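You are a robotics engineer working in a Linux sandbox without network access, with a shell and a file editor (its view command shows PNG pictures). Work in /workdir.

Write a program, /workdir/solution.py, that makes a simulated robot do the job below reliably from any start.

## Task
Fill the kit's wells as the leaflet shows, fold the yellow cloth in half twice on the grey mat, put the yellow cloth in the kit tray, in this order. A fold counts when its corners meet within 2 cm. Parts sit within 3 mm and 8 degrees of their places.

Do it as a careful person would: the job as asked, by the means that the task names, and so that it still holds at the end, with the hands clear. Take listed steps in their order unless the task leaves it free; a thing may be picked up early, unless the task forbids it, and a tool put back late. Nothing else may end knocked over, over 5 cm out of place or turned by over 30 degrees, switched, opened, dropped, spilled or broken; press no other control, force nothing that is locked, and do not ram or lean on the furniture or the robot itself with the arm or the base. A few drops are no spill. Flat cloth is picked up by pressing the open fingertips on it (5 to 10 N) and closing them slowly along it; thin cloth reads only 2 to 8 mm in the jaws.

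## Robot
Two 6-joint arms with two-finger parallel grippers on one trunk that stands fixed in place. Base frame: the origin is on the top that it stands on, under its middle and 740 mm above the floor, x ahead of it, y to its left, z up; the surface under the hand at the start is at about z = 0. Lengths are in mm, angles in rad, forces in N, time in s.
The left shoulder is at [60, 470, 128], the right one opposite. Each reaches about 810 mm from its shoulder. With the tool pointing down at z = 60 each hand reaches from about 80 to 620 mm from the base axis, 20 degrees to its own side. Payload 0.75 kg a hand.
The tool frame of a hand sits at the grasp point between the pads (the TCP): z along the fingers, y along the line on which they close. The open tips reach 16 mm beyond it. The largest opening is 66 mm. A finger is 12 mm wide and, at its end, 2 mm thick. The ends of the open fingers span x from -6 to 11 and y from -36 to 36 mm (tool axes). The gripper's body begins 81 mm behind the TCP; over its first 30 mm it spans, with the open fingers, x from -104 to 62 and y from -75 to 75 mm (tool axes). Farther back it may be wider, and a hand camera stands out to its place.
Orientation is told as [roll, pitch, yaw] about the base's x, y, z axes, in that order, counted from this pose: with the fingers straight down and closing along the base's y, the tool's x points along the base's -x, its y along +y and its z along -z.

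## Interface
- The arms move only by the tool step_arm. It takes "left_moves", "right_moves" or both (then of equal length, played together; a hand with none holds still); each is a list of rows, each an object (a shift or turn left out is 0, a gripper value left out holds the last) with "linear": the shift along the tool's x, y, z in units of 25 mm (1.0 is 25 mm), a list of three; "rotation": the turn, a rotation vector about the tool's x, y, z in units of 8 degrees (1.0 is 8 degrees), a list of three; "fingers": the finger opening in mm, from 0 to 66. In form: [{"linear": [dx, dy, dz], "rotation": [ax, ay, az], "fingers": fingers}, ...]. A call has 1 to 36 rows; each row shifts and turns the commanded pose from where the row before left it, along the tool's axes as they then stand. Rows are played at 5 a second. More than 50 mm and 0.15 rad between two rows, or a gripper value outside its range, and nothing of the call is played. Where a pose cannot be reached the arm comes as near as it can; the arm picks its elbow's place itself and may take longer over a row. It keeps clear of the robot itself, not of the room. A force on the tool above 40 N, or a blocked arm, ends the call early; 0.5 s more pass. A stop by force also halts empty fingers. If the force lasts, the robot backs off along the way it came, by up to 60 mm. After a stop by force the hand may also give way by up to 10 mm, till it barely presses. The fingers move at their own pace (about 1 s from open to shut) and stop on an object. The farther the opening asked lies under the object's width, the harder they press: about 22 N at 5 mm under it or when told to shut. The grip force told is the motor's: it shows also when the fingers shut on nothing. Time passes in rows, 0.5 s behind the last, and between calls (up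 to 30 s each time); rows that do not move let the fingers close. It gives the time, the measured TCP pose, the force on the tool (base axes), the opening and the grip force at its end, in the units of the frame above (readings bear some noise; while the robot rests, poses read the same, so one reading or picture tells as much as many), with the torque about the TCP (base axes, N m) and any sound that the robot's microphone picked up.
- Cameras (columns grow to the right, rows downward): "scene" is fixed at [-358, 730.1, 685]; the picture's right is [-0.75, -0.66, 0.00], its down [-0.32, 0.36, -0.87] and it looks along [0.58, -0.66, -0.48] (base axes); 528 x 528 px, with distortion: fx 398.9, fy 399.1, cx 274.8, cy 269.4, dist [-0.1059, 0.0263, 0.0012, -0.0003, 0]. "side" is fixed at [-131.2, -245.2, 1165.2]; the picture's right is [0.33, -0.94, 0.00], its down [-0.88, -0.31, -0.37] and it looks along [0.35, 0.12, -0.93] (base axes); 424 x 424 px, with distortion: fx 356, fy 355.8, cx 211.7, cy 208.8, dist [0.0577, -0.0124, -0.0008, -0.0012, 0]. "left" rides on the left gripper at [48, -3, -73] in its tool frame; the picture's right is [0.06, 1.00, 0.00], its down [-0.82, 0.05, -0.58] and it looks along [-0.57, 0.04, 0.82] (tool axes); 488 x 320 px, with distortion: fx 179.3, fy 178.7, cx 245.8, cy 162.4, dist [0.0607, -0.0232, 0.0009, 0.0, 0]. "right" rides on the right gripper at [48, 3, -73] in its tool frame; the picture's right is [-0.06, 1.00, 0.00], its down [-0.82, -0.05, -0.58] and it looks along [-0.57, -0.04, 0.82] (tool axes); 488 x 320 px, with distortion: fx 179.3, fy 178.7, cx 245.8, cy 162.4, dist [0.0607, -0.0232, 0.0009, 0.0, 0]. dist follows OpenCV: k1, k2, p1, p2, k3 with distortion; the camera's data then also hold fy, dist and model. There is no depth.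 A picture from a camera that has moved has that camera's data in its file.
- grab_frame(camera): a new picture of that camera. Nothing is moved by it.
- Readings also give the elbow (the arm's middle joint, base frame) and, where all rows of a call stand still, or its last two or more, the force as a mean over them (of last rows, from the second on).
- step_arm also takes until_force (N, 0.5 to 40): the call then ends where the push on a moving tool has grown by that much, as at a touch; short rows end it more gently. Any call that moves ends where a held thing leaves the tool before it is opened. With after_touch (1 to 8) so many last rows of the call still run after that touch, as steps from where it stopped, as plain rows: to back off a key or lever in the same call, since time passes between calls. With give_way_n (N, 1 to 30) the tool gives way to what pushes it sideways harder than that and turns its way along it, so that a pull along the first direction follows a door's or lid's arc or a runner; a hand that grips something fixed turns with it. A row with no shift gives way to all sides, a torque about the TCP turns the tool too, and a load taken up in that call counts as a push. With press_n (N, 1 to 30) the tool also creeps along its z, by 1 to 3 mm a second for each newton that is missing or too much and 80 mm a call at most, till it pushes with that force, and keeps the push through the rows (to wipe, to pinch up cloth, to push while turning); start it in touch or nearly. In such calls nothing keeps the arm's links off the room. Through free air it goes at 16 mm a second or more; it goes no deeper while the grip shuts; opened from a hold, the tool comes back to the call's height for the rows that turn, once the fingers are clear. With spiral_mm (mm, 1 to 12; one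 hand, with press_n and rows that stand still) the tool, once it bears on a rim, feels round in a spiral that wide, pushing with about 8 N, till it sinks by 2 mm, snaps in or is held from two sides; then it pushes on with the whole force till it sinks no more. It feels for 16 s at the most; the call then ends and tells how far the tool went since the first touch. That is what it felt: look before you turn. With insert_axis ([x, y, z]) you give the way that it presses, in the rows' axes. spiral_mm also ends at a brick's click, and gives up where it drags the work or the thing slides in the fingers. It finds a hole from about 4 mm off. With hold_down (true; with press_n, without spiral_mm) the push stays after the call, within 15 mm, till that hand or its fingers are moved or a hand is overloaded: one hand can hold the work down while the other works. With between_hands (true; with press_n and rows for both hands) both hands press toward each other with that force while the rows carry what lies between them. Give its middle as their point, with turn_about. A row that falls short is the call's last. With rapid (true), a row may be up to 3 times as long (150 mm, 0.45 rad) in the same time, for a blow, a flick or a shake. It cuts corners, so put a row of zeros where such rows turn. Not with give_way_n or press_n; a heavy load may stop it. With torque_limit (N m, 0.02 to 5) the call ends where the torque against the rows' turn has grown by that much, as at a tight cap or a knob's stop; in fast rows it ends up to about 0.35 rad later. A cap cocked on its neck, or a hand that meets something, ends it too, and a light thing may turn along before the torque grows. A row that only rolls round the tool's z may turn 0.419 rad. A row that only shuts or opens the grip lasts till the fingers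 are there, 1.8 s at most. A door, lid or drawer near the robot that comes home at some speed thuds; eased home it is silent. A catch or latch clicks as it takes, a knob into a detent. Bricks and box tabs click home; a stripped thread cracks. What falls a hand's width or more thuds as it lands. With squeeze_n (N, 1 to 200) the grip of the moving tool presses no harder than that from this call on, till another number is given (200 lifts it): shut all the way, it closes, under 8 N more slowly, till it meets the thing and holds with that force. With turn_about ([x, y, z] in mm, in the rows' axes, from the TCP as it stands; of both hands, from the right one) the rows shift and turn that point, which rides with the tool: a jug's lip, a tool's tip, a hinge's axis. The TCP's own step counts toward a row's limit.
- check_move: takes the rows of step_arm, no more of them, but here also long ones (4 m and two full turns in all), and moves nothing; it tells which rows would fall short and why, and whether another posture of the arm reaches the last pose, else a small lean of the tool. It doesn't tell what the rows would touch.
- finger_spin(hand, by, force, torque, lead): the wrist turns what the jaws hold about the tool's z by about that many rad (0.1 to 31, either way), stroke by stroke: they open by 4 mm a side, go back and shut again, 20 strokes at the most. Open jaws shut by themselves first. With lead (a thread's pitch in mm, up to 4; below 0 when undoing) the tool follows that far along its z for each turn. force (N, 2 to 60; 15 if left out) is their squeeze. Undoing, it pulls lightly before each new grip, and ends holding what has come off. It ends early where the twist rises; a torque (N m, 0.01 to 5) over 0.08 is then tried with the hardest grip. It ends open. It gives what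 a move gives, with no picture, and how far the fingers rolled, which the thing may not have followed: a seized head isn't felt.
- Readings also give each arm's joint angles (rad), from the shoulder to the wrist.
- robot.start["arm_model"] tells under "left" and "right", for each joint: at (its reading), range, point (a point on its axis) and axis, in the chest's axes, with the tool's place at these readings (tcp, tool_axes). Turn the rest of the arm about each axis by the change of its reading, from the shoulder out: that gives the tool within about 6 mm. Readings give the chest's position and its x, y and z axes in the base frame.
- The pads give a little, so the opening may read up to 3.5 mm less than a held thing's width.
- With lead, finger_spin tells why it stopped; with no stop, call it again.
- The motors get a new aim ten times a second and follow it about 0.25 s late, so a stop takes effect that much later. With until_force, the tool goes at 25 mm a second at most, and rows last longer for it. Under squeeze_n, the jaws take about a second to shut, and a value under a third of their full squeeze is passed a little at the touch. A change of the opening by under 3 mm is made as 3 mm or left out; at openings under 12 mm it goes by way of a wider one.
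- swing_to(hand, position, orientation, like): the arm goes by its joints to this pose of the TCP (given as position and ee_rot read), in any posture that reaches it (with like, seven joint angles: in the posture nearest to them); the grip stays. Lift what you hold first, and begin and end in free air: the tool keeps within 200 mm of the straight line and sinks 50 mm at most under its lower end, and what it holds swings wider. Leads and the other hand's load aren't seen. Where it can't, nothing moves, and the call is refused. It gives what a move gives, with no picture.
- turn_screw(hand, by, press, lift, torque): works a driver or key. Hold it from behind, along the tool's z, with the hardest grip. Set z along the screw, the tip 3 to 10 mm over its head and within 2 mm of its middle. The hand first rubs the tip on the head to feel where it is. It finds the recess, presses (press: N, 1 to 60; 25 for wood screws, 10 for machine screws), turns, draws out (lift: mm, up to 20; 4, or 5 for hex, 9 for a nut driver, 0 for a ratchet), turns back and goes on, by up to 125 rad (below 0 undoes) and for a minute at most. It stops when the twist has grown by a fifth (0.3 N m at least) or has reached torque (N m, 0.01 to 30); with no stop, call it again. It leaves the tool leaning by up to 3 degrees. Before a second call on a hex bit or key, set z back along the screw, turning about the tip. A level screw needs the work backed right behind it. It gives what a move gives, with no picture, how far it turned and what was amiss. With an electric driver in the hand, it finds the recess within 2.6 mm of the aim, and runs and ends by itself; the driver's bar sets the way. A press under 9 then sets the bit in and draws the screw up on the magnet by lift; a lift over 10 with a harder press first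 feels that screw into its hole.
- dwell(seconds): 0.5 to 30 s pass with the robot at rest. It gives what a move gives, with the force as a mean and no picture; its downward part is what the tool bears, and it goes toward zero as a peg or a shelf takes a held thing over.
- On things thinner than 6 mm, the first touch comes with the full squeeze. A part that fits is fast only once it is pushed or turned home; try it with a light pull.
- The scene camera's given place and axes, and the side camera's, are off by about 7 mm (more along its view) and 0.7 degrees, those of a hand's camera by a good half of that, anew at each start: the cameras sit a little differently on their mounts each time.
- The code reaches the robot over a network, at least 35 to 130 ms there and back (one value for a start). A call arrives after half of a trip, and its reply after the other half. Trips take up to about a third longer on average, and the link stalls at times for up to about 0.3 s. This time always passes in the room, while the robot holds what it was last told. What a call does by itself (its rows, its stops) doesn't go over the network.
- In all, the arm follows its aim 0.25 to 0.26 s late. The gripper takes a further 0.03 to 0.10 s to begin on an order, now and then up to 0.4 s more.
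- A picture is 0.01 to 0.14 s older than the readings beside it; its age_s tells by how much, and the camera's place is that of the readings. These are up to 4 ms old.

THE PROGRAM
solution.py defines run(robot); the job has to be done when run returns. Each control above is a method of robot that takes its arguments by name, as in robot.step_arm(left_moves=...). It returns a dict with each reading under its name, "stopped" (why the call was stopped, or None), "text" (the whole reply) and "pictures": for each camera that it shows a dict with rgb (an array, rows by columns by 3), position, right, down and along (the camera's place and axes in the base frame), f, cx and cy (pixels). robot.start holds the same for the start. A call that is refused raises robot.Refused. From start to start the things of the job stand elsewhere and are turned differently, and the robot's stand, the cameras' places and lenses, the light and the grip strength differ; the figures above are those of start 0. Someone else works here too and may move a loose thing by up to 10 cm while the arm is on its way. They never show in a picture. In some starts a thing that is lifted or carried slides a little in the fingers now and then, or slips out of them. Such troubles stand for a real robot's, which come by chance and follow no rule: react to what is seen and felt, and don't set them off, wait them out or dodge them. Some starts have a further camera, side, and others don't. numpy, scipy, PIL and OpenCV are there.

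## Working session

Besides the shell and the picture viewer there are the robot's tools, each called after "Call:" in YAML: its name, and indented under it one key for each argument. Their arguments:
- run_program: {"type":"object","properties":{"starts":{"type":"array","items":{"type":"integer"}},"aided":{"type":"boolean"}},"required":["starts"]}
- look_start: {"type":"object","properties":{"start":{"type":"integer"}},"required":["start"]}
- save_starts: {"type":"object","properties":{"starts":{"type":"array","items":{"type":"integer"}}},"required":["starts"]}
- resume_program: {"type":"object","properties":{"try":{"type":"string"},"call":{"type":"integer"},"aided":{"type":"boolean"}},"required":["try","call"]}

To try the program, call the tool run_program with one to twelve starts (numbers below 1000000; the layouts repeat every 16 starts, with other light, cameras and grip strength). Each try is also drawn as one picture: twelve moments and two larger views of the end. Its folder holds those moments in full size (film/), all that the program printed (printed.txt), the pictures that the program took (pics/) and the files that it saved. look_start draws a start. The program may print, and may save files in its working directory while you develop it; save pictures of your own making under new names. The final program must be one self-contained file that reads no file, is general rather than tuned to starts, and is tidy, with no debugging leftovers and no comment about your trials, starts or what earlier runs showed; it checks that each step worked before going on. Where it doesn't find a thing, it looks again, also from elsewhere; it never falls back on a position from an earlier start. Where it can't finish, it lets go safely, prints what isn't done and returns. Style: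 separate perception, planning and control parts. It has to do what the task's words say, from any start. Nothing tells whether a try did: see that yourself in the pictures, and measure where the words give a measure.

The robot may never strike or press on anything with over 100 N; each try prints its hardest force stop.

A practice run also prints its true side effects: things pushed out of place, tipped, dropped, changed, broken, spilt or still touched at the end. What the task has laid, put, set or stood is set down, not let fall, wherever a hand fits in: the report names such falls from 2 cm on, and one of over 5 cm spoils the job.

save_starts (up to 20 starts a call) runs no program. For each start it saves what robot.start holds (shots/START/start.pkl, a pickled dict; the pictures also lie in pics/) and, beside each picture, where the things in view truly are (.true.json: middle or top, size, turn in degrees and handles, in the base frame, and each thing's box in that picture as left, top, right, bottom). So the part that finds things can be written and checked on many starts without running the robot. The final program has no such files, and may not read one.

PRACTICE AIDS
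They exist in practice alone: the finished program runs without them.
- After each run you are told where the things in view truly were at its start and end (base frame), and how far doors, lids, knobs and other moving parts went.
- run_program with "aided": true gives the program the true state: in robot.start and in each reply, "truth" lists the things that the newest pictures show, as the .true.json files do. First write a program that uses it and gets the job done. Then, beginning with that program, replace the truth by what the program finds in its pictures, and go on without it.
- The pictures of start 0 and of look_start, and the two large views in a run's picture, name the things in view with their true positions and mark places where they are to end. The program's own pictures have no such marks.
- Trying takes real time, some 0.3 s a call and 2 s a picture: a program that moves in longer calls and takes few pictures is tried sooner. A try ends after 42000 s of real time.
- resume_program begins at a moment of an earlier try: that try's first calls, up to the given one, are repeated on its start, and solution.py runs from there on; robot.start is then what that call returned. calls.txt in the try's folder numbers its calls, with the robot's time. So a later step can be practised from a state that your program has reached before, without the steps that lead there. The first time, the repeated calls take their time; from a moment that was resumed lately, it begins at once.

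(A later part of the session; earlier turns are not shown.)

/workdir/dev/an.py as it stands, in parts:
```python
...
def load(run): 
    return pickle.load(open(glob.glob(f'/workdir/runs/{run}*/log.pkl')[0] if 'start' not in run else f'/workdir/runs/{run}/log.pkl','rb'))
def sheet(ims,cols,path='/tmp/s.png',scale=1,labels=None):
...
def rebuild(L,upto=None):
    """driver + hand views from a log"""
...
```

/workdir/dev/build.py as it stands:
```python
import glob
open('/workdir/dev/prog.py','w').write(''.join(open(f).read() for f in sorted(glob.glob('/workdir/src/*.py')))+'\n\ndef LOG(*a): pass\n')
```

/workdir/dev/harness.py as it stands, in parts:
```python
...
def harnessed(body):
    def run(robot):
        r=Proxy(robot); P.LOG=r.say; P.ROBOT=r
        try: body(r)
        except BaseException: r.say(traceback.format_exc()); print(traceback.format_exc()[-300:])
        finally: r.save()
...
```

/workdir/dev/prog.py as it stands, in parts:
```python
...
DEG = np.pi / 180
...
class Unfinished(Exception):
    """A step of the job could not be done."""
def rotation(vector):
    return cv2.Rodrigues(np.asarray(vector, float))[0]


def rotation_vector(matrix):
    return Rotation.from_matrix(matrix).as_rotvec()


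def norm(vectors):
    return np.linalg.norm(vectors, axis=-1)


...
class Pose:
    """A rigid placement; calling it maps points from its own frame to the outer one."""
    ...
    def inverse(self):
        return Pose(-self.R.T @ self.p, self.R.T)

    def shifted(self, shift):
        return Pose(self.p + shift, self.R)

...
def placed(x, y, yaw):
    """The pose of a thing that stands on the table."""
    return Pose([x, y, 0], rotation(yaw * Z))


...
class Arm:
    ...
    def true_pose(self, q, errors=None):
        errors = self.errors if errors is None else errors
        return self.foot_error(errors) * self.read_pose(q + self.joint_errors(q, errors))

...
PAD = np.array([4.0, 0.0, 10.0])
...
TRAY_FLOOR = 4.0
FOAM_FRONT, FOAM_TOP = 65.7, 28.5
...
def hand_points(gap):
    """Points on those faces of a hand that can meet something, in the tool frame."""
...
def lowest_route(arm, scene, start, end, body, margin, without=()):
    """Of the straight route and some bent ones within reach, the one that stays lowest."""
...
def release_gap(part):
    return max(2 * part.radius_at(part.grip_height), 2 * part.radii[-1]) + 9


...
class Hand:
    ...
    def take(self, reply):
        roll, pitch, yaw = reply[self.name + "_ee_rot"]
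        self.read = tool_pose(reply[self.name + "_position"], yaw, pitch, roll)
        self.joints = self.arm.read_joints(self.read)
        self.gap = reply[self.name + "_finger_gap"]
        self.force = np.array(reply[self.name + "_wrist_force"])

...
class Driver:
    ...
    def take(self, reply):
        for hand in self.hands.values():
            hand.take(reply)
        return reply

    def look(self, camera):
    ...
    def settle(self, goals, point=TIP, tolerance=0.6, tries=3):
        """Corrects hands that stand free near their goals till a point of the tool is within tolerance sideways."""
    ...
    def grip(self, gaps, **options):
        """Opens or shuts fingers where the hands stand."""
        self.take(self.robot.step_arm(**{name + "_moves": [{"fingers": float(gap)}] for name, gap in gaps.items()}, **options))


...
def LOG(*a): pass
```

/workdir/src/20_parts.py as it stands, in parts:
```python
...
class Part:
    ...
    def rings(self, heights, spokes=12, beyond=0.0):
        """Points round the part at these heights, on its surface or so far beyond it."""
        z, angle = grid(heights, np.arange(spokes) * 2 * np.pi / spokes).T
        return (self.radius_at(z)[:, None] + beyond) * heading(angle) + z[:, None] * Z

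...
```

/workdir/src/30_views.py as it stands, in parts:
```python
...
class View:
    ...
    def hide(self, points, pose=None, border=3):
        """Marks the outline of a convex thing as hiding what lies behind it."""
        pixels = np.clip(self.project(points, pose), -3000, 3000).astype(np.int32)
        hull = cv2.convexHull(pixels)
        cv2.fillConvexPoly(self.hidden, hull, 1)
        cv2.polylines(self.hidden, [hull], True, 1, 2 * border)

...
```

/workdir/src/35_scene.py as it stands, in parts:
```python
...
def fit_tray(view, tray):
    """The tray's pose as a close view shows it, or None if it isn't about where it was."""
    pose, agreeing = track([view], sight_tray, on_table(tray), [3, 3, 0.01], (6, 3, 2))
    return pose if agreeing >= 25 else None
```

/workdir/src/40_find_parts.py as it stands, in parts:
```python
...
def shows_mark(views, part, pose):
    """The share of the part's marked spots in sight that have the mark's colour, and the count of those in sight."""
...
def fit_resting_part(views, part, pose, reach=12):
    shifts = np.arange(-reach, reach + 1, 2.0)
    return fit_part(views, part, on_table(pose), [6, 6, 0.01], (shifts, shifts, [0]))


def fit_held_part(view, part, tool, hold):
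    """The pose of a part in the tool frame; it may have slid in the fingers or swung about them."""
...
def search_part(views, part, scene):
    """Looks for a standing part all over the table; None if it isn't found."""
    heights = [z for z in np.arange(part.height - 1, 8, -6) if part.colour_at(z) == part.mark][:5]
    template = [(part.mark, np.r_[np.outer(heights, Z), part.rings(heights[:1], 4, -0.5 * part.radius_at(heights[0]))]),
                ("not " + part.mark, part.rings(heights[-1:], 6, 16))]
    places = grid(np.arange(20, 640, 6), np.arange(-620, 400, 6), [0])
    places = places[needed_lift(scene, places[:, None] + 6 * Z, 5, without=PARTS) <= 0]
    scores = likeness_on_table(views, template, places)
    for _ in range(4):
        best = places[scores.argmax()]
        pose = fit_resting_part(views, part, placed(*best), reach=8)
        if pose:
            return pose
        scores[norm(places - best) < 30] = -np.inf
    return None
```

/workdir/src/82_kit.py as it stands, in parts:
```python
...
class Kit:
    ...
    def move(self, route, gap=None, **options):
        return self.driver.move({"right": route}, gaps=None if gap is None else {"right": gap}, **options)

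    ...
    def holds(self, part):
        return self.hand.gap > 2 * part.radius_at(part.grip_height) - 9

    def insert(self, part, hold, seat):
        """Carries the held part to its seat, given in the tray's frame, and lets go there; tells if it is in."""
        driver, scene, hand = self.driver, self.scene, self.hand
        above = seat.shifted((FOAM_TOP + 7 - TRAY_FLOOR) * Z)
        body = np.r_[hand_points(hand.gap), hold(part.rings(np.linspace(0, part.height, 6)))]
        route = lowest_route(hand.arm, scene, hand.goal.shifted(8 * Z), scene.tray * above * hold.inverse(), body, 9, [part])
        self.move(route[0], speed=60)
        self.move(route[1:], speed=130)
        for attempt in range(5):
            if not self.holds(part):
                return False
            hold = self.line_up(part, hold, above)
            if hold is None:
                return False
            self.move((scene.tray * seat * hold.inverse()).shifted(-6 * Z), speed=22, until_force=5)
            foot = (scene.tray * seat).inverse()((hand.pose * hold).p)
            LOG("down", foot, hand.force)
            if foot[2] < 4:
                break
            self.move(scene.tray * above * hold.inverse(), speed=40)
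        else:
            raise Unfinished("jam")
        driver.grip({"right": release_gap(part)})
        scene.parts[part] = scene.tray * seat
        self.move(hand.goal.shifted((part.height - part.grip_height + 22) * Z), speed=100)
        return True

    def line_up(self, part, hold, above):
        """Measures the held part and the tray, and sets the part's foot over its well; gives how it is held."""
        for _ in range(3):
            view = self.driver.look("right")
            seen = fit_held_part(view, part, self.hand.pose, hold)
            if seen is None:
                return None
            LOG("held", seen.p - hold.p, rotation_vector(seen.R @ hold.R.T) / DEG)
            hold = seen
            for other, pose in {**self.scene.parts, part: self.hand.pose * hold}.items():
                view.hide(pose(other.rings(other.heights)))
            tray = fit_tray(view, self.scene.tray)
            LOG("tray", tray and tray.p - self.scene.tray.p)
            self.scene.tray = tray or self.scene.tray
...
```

```bash
cd /workdir && python3 - <<'E'
p='src/40_find_parts.py'; s=open(p).read()
s=s.replace('''        pose = fit_resting_part(views, part, placed(*best), reach=8)
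        if pose:
            return pose
''','''        guess = placed(*best)
        near = sorted((view for view in views if shows_mark([view], part, guess)[1] >= 5), key=lambda view: norm(view.pose.p - guess.p))
        pose = near and fit_resting_part(near[:5], part, guess, reach=8)
        if pose:
            return pose
''')
open(p,'w').write(s)
p='src/82_kit.py'; s=open(p).read()
a=s.index('    def insert(')
s=s[:a]+'''    def insert(self, part, hold, seat):
        """Carries the held part to its seat, given in the tray's frame, and lets go there; tells if it is in."""
        driver, scene, hand = self.driver, self.scene, self.hand
        above = seat.shifted((FOAM_TOP + 7 - TRAY_FLOOR) * Z)
        lookout = above.shifted(-62 * X * (part.mark == "black"))
        body = np.r_[hand_points(hand.gap), hold(part.rings(np.linspace(0, part.height, 6)))]
        route = lowest_route(hand.arm, scene, hand.goal.shifted(8 * Z), scene.tray * above * hold.inverse(), body, 9, [part])
        self.move(route[0], speed=60)
        self.move(route[1:] + [scene.tray * lookout * hold.inverse()], speed=130)
        for attempt in range(5):
            hold = self.holds(part) and self.line_up(part, hold, above)
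            if not hold:
                return False
            self.move((scene.tray * seat * hold.inverse()).shifted(-6 * Z), speed=22, until_force=5)
            foot = (scene.tray * seat).inverse()((hand.pose * hold).p)
            LOG("down", foot, hand.force)
            if foot[2] < 4:
                break
            self.move([scene.tray * pose * hold.inverse() for pose in (above, lookout)], speed=40)
        else:
            raise Unfinished("jam")
        driver.grip({"right": release_gap(part)})
        scene.parts[part] = scene.tray * seat
        self.move(hand.goal.shifted((part.height - part.grip_height + 22) * Z), speed=100)
        return True

    def line_up(self, part, hold, above):
        """Measures the held part and the tray, and sets the part's foot over its well; gives how it is held."""
        view = self.driver.look("right")
        seen = fit_held_part(view, part, self.hand.pose, hold)
        if seen is None:
            return None
        LOG("held", seen.p - hold.p, rotation_vector(seen.R @ hold.R.T) / DEG)
        hold = seen
        for other, pose in {**self.scene.parts, part: self.hand.pose * hold}.items():
            view.hide(pose(other.rings(other.heights)))
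        tray = fit_tray(view, self.scene.tray)
        if tray is None:
            raise Unfinished("no tray")
        LOG("tray", tray.p - self.scene.tray.p)
        self.scene.tray = tray
        goal = tray * above * hold.inverse()
        if norm(goal.p - self.hand.pose.p) > 4:
            self.move(goal, speed=70)
        self.driver.settle({"right": goal}, hold.p, 0.5, 4)
        LOG("lined", self.hand.pose(hold.p) - goal(hold.p))
        return hold
'''
open(p,'w').write(s)
p='dev/harness.py'; s=open(p).read()
s=s.replace("; print(traceback.format_exc()[-300:])","; print(traceback.format_exc().splitlines()[-1][:80])")
open(p,'w').write(s)
E
python3 dev/build.py
```

```text
(no output)
```

Call:
run_program:
  starts: [0,1,3,4,6,8]
  aided: true

```text
start 0: the program ran to its end; ended at 48 s after 38 calls; force stops 0; side effects: kit swabs is still touched; picture: runs/010_start0/film.png
truly, at the start (base frame, mm): swab tube middle [387.0, -113.0, 42.0], turned -172.0 degrees; air blower middle [360.0, -43.0, 49.0], turned 151.0 degrees; dust brush middle [282.0, -16.0, 35.0], turned 162.0 degrees; spray bottle middle [383.0, -176.0, 51.0], turned 110.0 degrees; putty jar middle [234.0, -447.0, 23.0], turned 171.0 degrees; yellow cloth middle [123.0, 81.0, 19.0], its own corners [[64.0, 159.0, 2.0], [108.0, 85.0, 1.0], [104.0, -70.0, 18.0], [218.0, 158.0, 1.0]], 34% lying open; grey mat top [272.0, -70.0, 0.0], turned -90.0 degrees; kit tray top [93.0, -220.0, 4.0], turned -90.0 degrees; kit tray middle [125.0, -220.0, 15.0], turned -90.0 degrees; leaflet middle [526.0, -70.0, 133.0], turned -90.0 degrees; scrap tray middle [237.0, 685.0, 12.0], turned -90.0 degrees; leaflet middle [436.0, 860.0, 133.0], turned -90.0 degrees
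truly, at the end (base frame, mm): swab tube middle [-35.0, -158.0, 81.0], turned -101.0 degrees; air blower middle [360.0, -43.0, 49.0], turned 151.0 degrees; dust brush middle [282.0, -16.0, 35.0], turned 162.0 degrees; spray bottle middle [383.0, -176.0, 51.0], turned 110.0 degrees; putty jar middle [234.0, -447.0, 23.0], turned 171.0 degrees; yellow cloth middle [123.0, 81.0, 19.0], its own corners [[64.0, 159.0, 2.0], [108.0, 85.0, 1.0], [104.0, -70.0, 18.0], [218.0, 158.0, 1.0]], 34% lying open; grey mat top [272.0, -70.0, 0.0], turned -90.0 degrees; kit tray top [87.0, -222.0, 4.0], turned -89.0 degrees; kit tray middle [119.0, -222.0, 15.0], turned -89.0 degrees; scrap tray middle [237.0, 685.0, 12.0], turned -90.0 degrees
prog.Unfinished: lost swab tube

start 1: the program ran to its end; ended at 87 s after 75 calls; force stops 0; side effects: kit brush is still touched; picture: runs/010_start1/film.png
truly, at the start (base frame, mm): swab tube middle [222.0, -388.0, 42.0], turned 154.0 degrees; air blower middle [341.0, -320.0, 49.0], turned 7.0 degrees; dust brush middle [396.0, -107.0, 35.0], turned -61.0 degrees; spray bottle middle [253.0, -461.0, 51.0], turned 87.0 degrees; putty jar middle [422.0, -440.0, 23.0], turned -50.0 degrees; yellow cloth middle [159.0, 97.0, 20.0], its own corners [[88.0, 152.0, 15.0], [149.0, 95.0, 1.0], [111.0, 55.0, 19.0], [198.0, 194.0, 2.0]], 26% lying open; grey mat top [272.0, -70.0, 0.0], turned -90.0 degrees; kit tray top [93.0, -220.0, 4.0], turned -90.0 degrees; scrap tray middle [237.0, 685.0, 12.0], turned -90.0 degrees; kit tray middle [125.0, -220.0, 15.0], turned -90.0 degrees; leaflet middle [526.0, -70.0, 133.0], turned -90.0 degrees; leaflet middle [436.0, 860.0, 133.0], turned -90.0 degrees; parts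 board middle [107.0, 700.0, 7.0], turned -90.0 degrees
truly, at the end (base frame, mm): swab tube middle [226.0, -278.0, 46.0], turned -175.0 degrees; air blower middle [225.0, -229.0, 54.0], turned 37.0 degrees; dust brush middle [227.0, -320.0, 73.0], turned -16.0 degrees; spray bottle middle [253.0, -461.0, 51.0], turned 87.0 degrees; putty jar middle [422.0, -440.0, 23.0], turned -50.0 degrees; yellow cloth middle [159.0, 97.0, 20.0], its own corners [[88.0, 152.0, 15.0], [149.0, 95.0, 1.0], [111.0, 55.0, 19.0], [198.0, 194.0, 2.0]], 26% lying open; grey mat top [272.0, -70.0, 0.0], turned -90.0 degrees; kit tray top [93.0, -220.0, 4.0], turned -90.0 degrees; kit tray middle [125.0, -220.0, 15.0], turned -90.0 degrees; leaflet middle [526.0, -70.0, 133.0], turned -90.0 degrees; scrap tray middle [237.0, 685.0, 12.0], turned -90.0 degrees
prog.Unfinished: no tray

start 3: the program ran to its end; ended at 44 s after 34 calls; force stops 0; side effects: none; picture: runs/010_start3/film.png
truly, at the start (base frame, mm): swab tube middle [306.0, 11.0, 42.0], turned -102.0 degrees; air blower middle [336.0, -263.0, 49.0], turned 91.0 degrees; dust brush middle [398.0, -360.0, 35.0], turned -177.0 degrees; spray bottle middle [311.0, -344.0, 51.0], turned -143.0 degrees; putty jar middle [416.0, -433.0, 23.0], turned -75.0 degrees; yellow cloth middle [233.0, 100.0, 22.0], its own corners [[152.0, 150.0, 5.0], [220.0, 94.0, 1.0], [197.0, 60.0, 22.0], [280.0, 206.0, 1.0]], 24% lying open; grey mat top [272.0, -70.0, 0.0], turned -90.0 degrees; kit tray top [93.0, -220.0, 4.0], turned -90.0 degrees; kit tray middle [125.0, -220.0, 15.0], turned -90.0 degrees; leaflet middle [527.0, -95.0, 133.0], turned -91.0 degrees; scrap tray middle [237.0, 685.0, 12.0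], turned -90.0 degrees; leaflet middle [436.0, 860.0, 133.0], turned -90.0 degrees
truly, at the end (base frame, mm): swab tube middle [306.0, 11.0, 42.0], turned -102.0 degrees; air blower middle [336.0, -263.0, 49.0], turned 91.0 degrees; dust brush middle [398.0, -360.0, 35.0], turned -177.0 degrees; spray bottle middle [311.0, -344.0, 51.0], turned -143.0 degrees; putty jar middle [416.0, -433.0, 23.0], turned -75.0 degrees; yellow cloth middle [233.0, 100.0, 22.0], its own corners [[152.0, 150.0, 5.0], [220.0, 94.0, 1.0], [197.0, 60.0, 22.0], [280.0, 206.0, 1.0]], 24% lying open; grey mat top [272.0, -70.0, 0.0], turned -90.0 degrees; kit tray top [93.0, -220.0, 4.0], turned -90.0 degrees; leaflet middle [527.0, -95.0, 133.0], turned -91.0 degrees; kit tray middle [125.0, -220.0, 15.0], turned -90.0 degrees; scrap tray middle [237.0, 685.0, 12.0], turned -90.0 degrees
prog.Unfinished: lost swab tube

start 4: the program ran to its end; ended at 64 s after 53 calls; force stops 0; side effects: none; picture: runs/010_start4/film.png
truly, at the start (base frame, mm): swab tube middle [264.0, -8.0, 42.0], turned 162.0 degrees; air blower middle [323.0, -110.0, 49.0], turned -92.0 degrees; dust brush middle [325.0, -4.0, 35.0], turned -9.0 degrees; spray bottle middle [334.0, -186.0, 51.0], turned 121.0 degrees; putty jar middle [325.0, -302.0, 23.0], turned 23.0 degrees; yellow cloth middle [151.0, 102.0, 20.0], its own corners [[68.0, 150.0, 6.0], [132.0, 86.0, 1.0], [170.0, -30.0, 27.0], [228.0, 200.0, 1.0]], 31% lying open; grey mat top [272.0, -70.0, 0.0], turned -90.0 degrees; kit tray top [93.0, -220.0, 4.0], turned -90.0 degrees; leaflet middle [500.0, -136.0, 133.0], turned -92.0 degrees; kit tray middle [125.0, -220.0, 15.0], turned -90.0 degrees
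truly, at the end (base frame, mm): swab tube middle [223.0, -278.0, 46.0], turned 148.0 degrees; air blower middle [207.0, -190.0, 48.0], turned -146.0 degrees; dust brush middle [325.0, -4.0, 35.0], turned -9.0 degrees; spray bottle middle [334.0, -186.0, 51.0], turned 121.0 degrees; putty jar middle [325.0, -302.0, 23.0], turned 23.0 degrees; yellow cloth middle [151.0, 102.0, 20.0], its own corners [[68.0, 150.0, 6.0], [132.0, 86.0, 1.0], [170.0, -30.0, 27.0], [228.0, 200.0, 1.0]], 31% lying open; grey mat top [272.0, -70.0, 0.0], turned -90.0 degrees; kit tray top [91.0, -220.0, 4.0], turned -90.0 degrees; kit tray middle [123.0, -220.0, 15.0], turned -90.0 degrees; leaflet middle [500.0, -136.0, 133.0], turned -92.0 degrees; scrap tray middle [237.0, 685.0, 12.0], turned -90.0 degrees
prog.Unfinished: lost air blower

start 6: the program ran to its end; ended at 49 s after 39 calls; force stops 0; side effects: kit swabs is still touched; picture: runs/010_start6/film.png
truly, at the start (base frame, mm): swab tube middle [247.0, -26.0, 42.0], turned 55.0 degrees; air blower middle [333.0, -232.0, 49.0], turned -8.0 degrees; dust brush middle [361.0, -5.0, 35.0], turned 151.0 degrees; spray bottle middle [268.0, -422.0, 51.0], turned -173.0 degrees; putty jar middle [376.0, -393.0, 23.0], turned -88.0 degrees; yellow cloth middle [208.0, 52.0, 21.0], its own corners [[151.0, 126.0, 6.0], [201.0, 50.0, 1.0], [159.0, 36.0, 39.0], [279.0, 141.0, 1.0]], 26% lying open; grey mat top [272.0, -70.0, 0.0], turned -90.0 degrees; kit tray top [93.0, -220.0, 4.0], turned -90.0 degrees; scrap tray middle [237.0, 685.0, 12.0], turned -90.0 degrees; kit tray middle [125.0, -220.0, 15.0], turned -90.0 degrees; leaflet middle [526.0, -70.0, 133.0], turned -90.0 degrees; leaflet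 middle [436.0, 860.0, 133.0], turned -90.0 degrees; parts board middle [107.0, 700.0, 7.0], turned -90.0 degrees
truly, at the end (base frame, mm): swab tube middle [142.0, -165.0, 356.0], turned 77.0 degrees; air blower middle [333.0, -232.0, 49.0], turned -8.0 degrees; dust brush middle [361.0, -5.0, 35.0], turned 151.0 degrees; spray bottle middle [268.0, -422.0, 51.0], turned -173.0 degrees; putty jar middle [376.0, -393.0, 23.0], turned -88.0 degrees; yellow cloth middle [208.0, 52.0, 21.0], its own corners [[151.0, 126.0, 6.0], [201.0, 50.0, 1.0], [159.0, 36.0, 39.0], [279.0, 141.0, 1.0]], 26% lying open; grey mat top [272.0, -70.0, 0.0], turned -90.0 degrees; kit tray top [93.0, -220.0, 4.0], turned -90.0 degrees; kit tray middle [125.0, -220.0, 15.0], turned -90.0 degrees; scrap tray middle [237.0, 685.0, 12.0], turned -90.0 degrees
prog.Unfinished: no tray

start 8: the program ran to its end; ended at 80 s after 63 calls; force stops 0; side effects: none; picture: runs/010_start8/film.png
truly, at the start (base frame, mm): swab tube middle [286.0, -36.0, 42.0], turned 13.0 degrees; air blower middle [366.0, -389.0, 49.0], turned -4.0 degrees; dust brush middle [224.0, -36.0, 35.0], turned 114.0 degrees; spray bottle middle [278.0, -337.0, 51.0], turned 105.0 degrees; putty jar middle [311.0, -190.0, 23.0], turned 74.0 degrees; yellow cloth middle [176.0, 66.0, 20.0], its own corners [[96.0, 117.0, 1.0], [166.0, 70.0, 1.0], [130.0, 17.0, 16.0], [233.0, 173.0, 1.0]], 26% lying open; grey mat top [222.0, -70.0, 0.0], turned -90.0 degrees; kit tray top [43.0, -220.0, 4.0], turned -90.0 degrees; leaflet middle [476.0, -70.0, 133.0], turned -90.0 degrees; scrap tray middle [187.0, 685.0, 12.0], turned -90.0 degrees; kit tray middle [75.0, -220.0, 15.0], turned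 -90.0 degrees; leaflet middle [386.0, 860.0, 133.0], turned -90.0 degrees
truly, at the end (base frame, mm): swab tube middle [176.0, -278.0, 46.0], turned 13.0 degrees; air blower middle [177.0, -230.0, 53.0], turned 57.0 degrees; dust brush middle [224.0, -36.0, 35.0], turned 114.0 degrees; spray bottle middle [278.0, -337.0, 51.0], turned 105.0 degrees; putty jar middle [311.0, -190.0, 23.0], turned 74.0 degrees; yellow cloth middle [176.0, 66.0, 20.0], its own corners [[96.0, 117.0, 1.0], [166.0, 70.0, 1.0], [130.0, 17.0, 16.0], [233.0, 173.0, 1.0]], 26% lying open; grey mat top [222.0, -70.0, 0.0], turned -90.0 degrees; kit tray top [43.0, -220.0, 4.0], turned -90.0 degrees; kit tray middle [75.0, -220.0, 15.0], turned -90.0 degrees; leaflet middle [476.0, -70.0, 133.0], turned -90.0 degrees; scrap tray middle [187.0, 685.0, 12.0], turned -90.0 degrees
prog.Unfinished: lost dust brush
```

```bash
cd /workdir && cat > dev/logs.sh <<'E'
#!/bin/bash
# usage: logs.sh RUN [tail]
for d in /workdir/runs/$1_start*; do echo "== ${d##*/}"; grep -v '^ \|Traceback\|^$' $d/log.txt | cut -c1-${3:-170} | tail -n ${2:-100}; done
E
chmod +x dev/logs.sh; dev/logs.sh 010 | grep -v '^\[27 .*\(swab\|air\|dust\|spray\|putty\)'
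```

```text
== 010_start0
[27 23s] miss 0.23 tray [  50.2 -219.7    0. ] 179.92 leaflet [525.5 -70.    0. ] 0.6
[30 38s] aim swab tube [-2.6  1.4  0. ]
[33 41s] aim swab tube [ 0.6 -0.   0. ]
[35 43s] gripped 24.6 [ 4.4  0.1 10. ]
prog.Unfinished: lost swab tube
[38 48s] real 134
== 010_start1
[27 24s] miss 0.22 tray [ 125.5 -220.5    0. ] -0.3 leaflet [527. -72.   0.] 0.0
[30 37s] aim swab tube [-0.4  0.7  0. ]
[32 39s] aim swab tube [0.3 0.1 0. ]
[34 41s] gripped 24.5 [ 3.9 -0.6 10.4]
[37 44s] held [ 0.5  0.6 -1.9] [ 0.1 -0.3 -0. ]
[37 44s] tray [-0.7  0.   0. ]
[40 46s] lined [-0.4  0.1  0.2]
[41 49s] down [-0.6 -0.4  0.9] [ 0.   0.2 -0.3]
[45 54s] aim air blower [0.7 1.1 0. ]
[47 55s] aim air blower [-0.7 -0.1  0. ]
[51 59s] gripped 11.2 [ 5.2  0.8 11.3]
[54 62s] held [ 0.4 -0.5  8. ] [ 0.1 -2.8 -0. ]
[54 62s] tray [ 0.7 -0.6  0. ]
[59 67s] lined [-0.6  0.2  0.6]
[60 70s] down [-0.5  0.8 -5. ] [1.3 1.3 3. ]
[64 75s] aim dust brush [0.4 0.4 0. ]
[68 79s] aim dust brush [-0.9 -0.3  0. ]
[72 83s] gripped 19.8 [ 3.9 -0.9  9.2]
[75 87s] held [-0.8 -0.6 -0.8] [-0.4  0.3 -0. ]
prog.Unfinished: no tray
[75 87s] real 215
== 010_start3
[27 25s] miss 0.52 tray [  97.2 -221.4    0. ] -47.97 leaflet [ 527. -106.    0.] -2.5
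[30 38s] aim swab tube [ 3.2 -7.7  0. ]
prog.Unfinished: lost swab tube
[34 43s] real 119
== 010_start4
[27 24s] miss 0.2 tray [ 128.2 -219.8    0. ] 0.11 leaflet [ 503. -132.    0.] -1.3
[30 37s] aim swab tube [0.4 1.9 0. ]
[32 39s] aim swab tube [-0.6 -1.3  0. ]
[36 42s] gripped 24.7 [3.3 0.5 9. ]
[39 46s] held [0.5 0.2 1.6] [-0.1  0.3  0. ]
[39 46s] tray [-0.6 -0.4  0. ]
[40 47s] lined [ 0.  -0.2  0.2]
[41 50s] down [0.  0.4 0.2] [ 0.2  0.9 -1.7]
[45 55s] aim air blower [0.3 1.1 0. ]
[48 57s] aim air blower [-0.1 -0.8  0. ]
[51 60s] gripped 13.5 [ 4.4  0.5 10.2]
[53 64s] STOP stopped in row 10 (right hand): the held thing left the tool; the commanded pose is now the measured one
prog.Unfinished: lost air blower
[53 64s] real 164
== 010_start6
[27 24s] miss 0.21 tray [  52.5 -219.3    0. ] 179.95 leaflet [525.  -66.7   0. ] 0.0
[30 38s] aim swab tube [-2.7 -0.7  0. ]
[33 40s] aim swab tube [ 0.1 -0.2  0. ]
[35 42s] gripped 24.4 [ 4.4 -0.5  9.4]
[39 49s] held [-0.5  0.2  1. ] [ 0.1 -0.4 -0. ]
prog.Unfinished: no tray
[39 49s] real 125
== 010_start8
[27 25s] miss 0.21 tray [  73.8 -220.3    0. ] 0.07 leaflet [476. -72.   0.] 0.0
[30 38s] aim swab tube [-0.9  0.1  0. ]
[32 40s] aim swab tube [0.4 0.1 0. ]
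[36 44s] gripped 24.6 [ 4.5 -0.8 10.5]
[39 48s] held [1.  0.1 0.7] [-0.3  0.   0. ]
[39 48s] tray [-0.4 -0.1  0. ]
[43 52s] lined [-0.1 -1.2 -2. ]
[44 54s] down [ 0.6 -0.5  0.4] [0.1 0.8 0.1]
[48 59s] aim air blower [0.1 0.9 0. ]
[50 61s] aim air blower [0.2 0.2 0. ]
[54 65s] gripped 11.2 [ 5.1 -0.2 11.3]
[57 71s] held [-1.7 -0.3 11.5] [ 0.3 -5.1 -0. ]
[57 71s] tray [-0.  -0.1  0. ]
[58 73s] lined [ 0.4 -0.  -0.9]
[59 76s] down [ 0.8 -0.4 -4.8] [1.4 0.3 3.1]
prog.Unfinished: lost dust brush
[63 80s] real 199
```

```bash
cd /workdir && cat > /tmp/a.py <<'E'
import sys,time; sys.path.insert(0,'/workdir/dev')
from an import *
ims=[];lab=[]
for run,idx in (('010_start1',[-5,-4,-1]),('010_start4',[-2,-1]),('010_start8',[-3,-2,-1])):
    L=load(run); d,views=rebuild(L)
    for i in idx: ims.append(views[i].rgb); lab.append(run+str(i))
ims.append(cv2.imread(sorted(glob.glob('/workdir/runs/010_start4/film/*'))[-1])[...,::-1][:320,:488]); lab.append('')
sheet(ims,3,labels=lab)
E
python3 /tmp/a.py; ls runs/010_start4/film
```

```text
00_0s.png
01_5s.png
02_11s.png
03_16s.png
04_21s.png
05_34s.png
06_39s.png
07_46s.png
08_52s.png
09_57s.png
10_64s.png
11_64s.png
```

View /tmp/s.png

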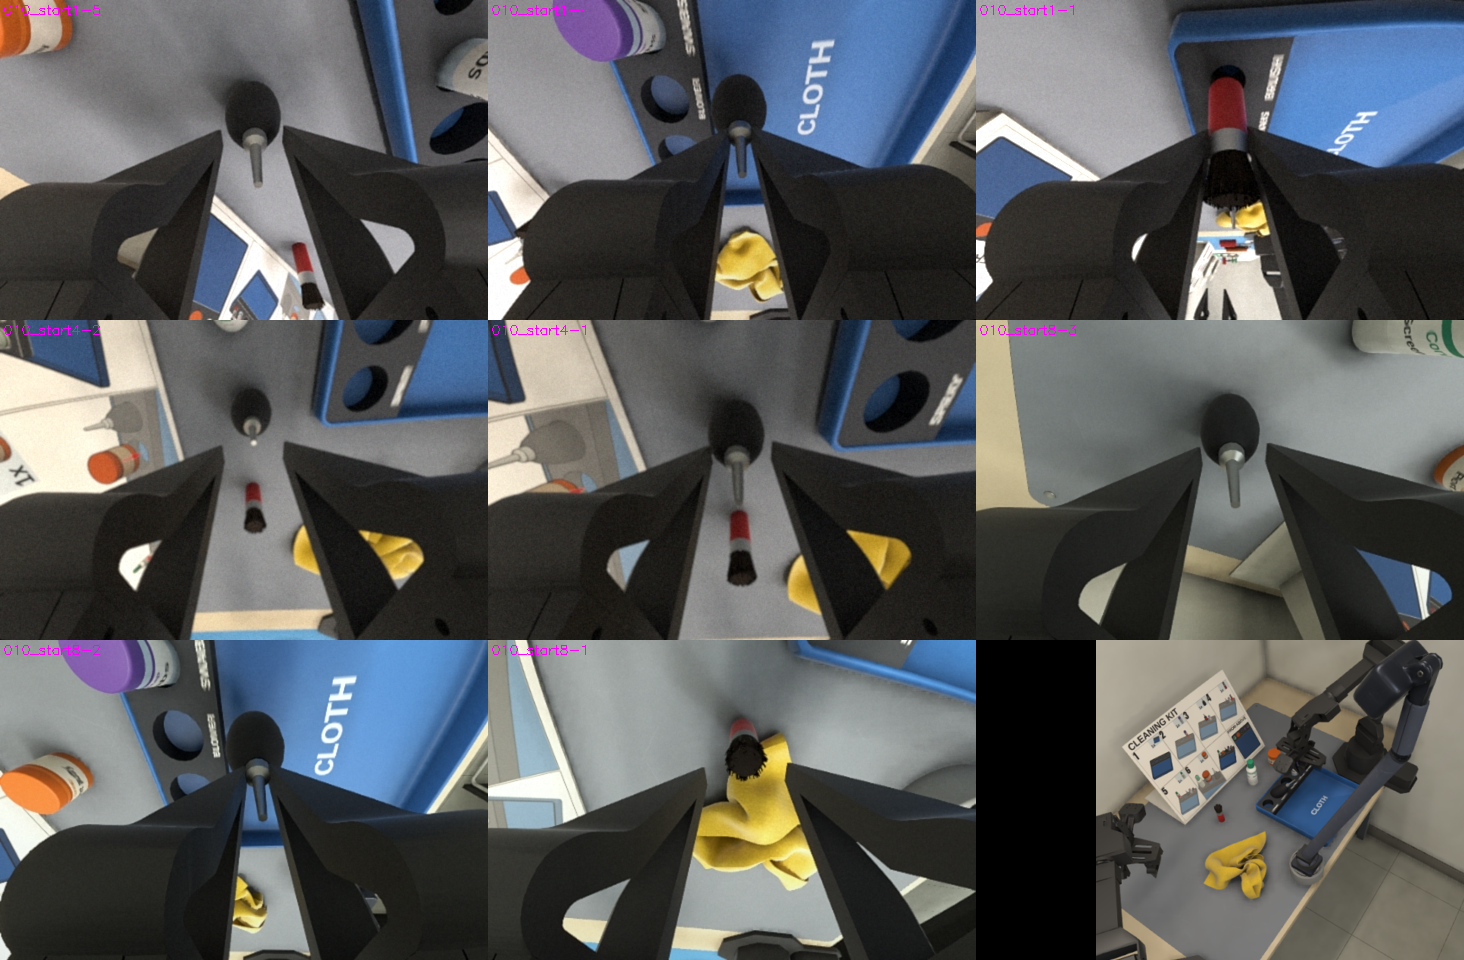

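```bash
cd /workdir && cat > /tmp/a.py <<'E'
import sys,time; sys.path.insert(0,'/workdir/dev')
from an import *
L=load('010_start4'); d,views=rebuild(L); arm=L['keep']['arms']['right']; sc=L['keep']['scene']
for c in L['calls'][-3:]:
    d.take(c['reply']); print(c['name'],len(c['kw']['right_moves']),arm.true_pose(d.hands['right'].joints)(PAD)-66*Z,c['reply']['right_wrist_force'],c['reply']['right_finger_gap'])
R=d.hands['right'].read.R
rows=L['calls'][-1]['kw']['right_moves']; d.take(L['calls'][-2]['reply']); p=arm.true_pose(d.hands['right'].joints)
for r in rows:
    p=p*Pose(np.array(r['linear'])*25,rotation(np.array(r['rotation'])*8*DEG)); print(sc.tray.inverse()(p(PAD)-66*Z),end='')
L=load('010_start1'); d,views=rebuild(L); 
sheet([views[-1].rgb[:150,170:400],views[-4].rgb[:170,90:320]],2,scale=3.4)
E
python3 /tmp/a.py
```

```text
step_arm 1 [ 326.7 -109.     2.2] [-1.4, -0.9, 5.0] 13.5
step_arm 1 [ 327.1 -109.6    8.1] [0.1, -0.1, -4.0] 12.0
step_arm 10 [ 167.8 -229.3   36.9] [-0.7, 0.0, 0.8] 0.0
[187.9  97.4   5.6][173.5  77.1   9.9][163.3  63.5  26.9][149.9  42.6  26.9][136.2  21.4  26.9][122.5   0.2  27. ][108.8 -20.8  28.6][ 83.9 -24.9  27.7][ 58.8 -28.6  26.7][ 46.1 -30.9  26.3]
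```

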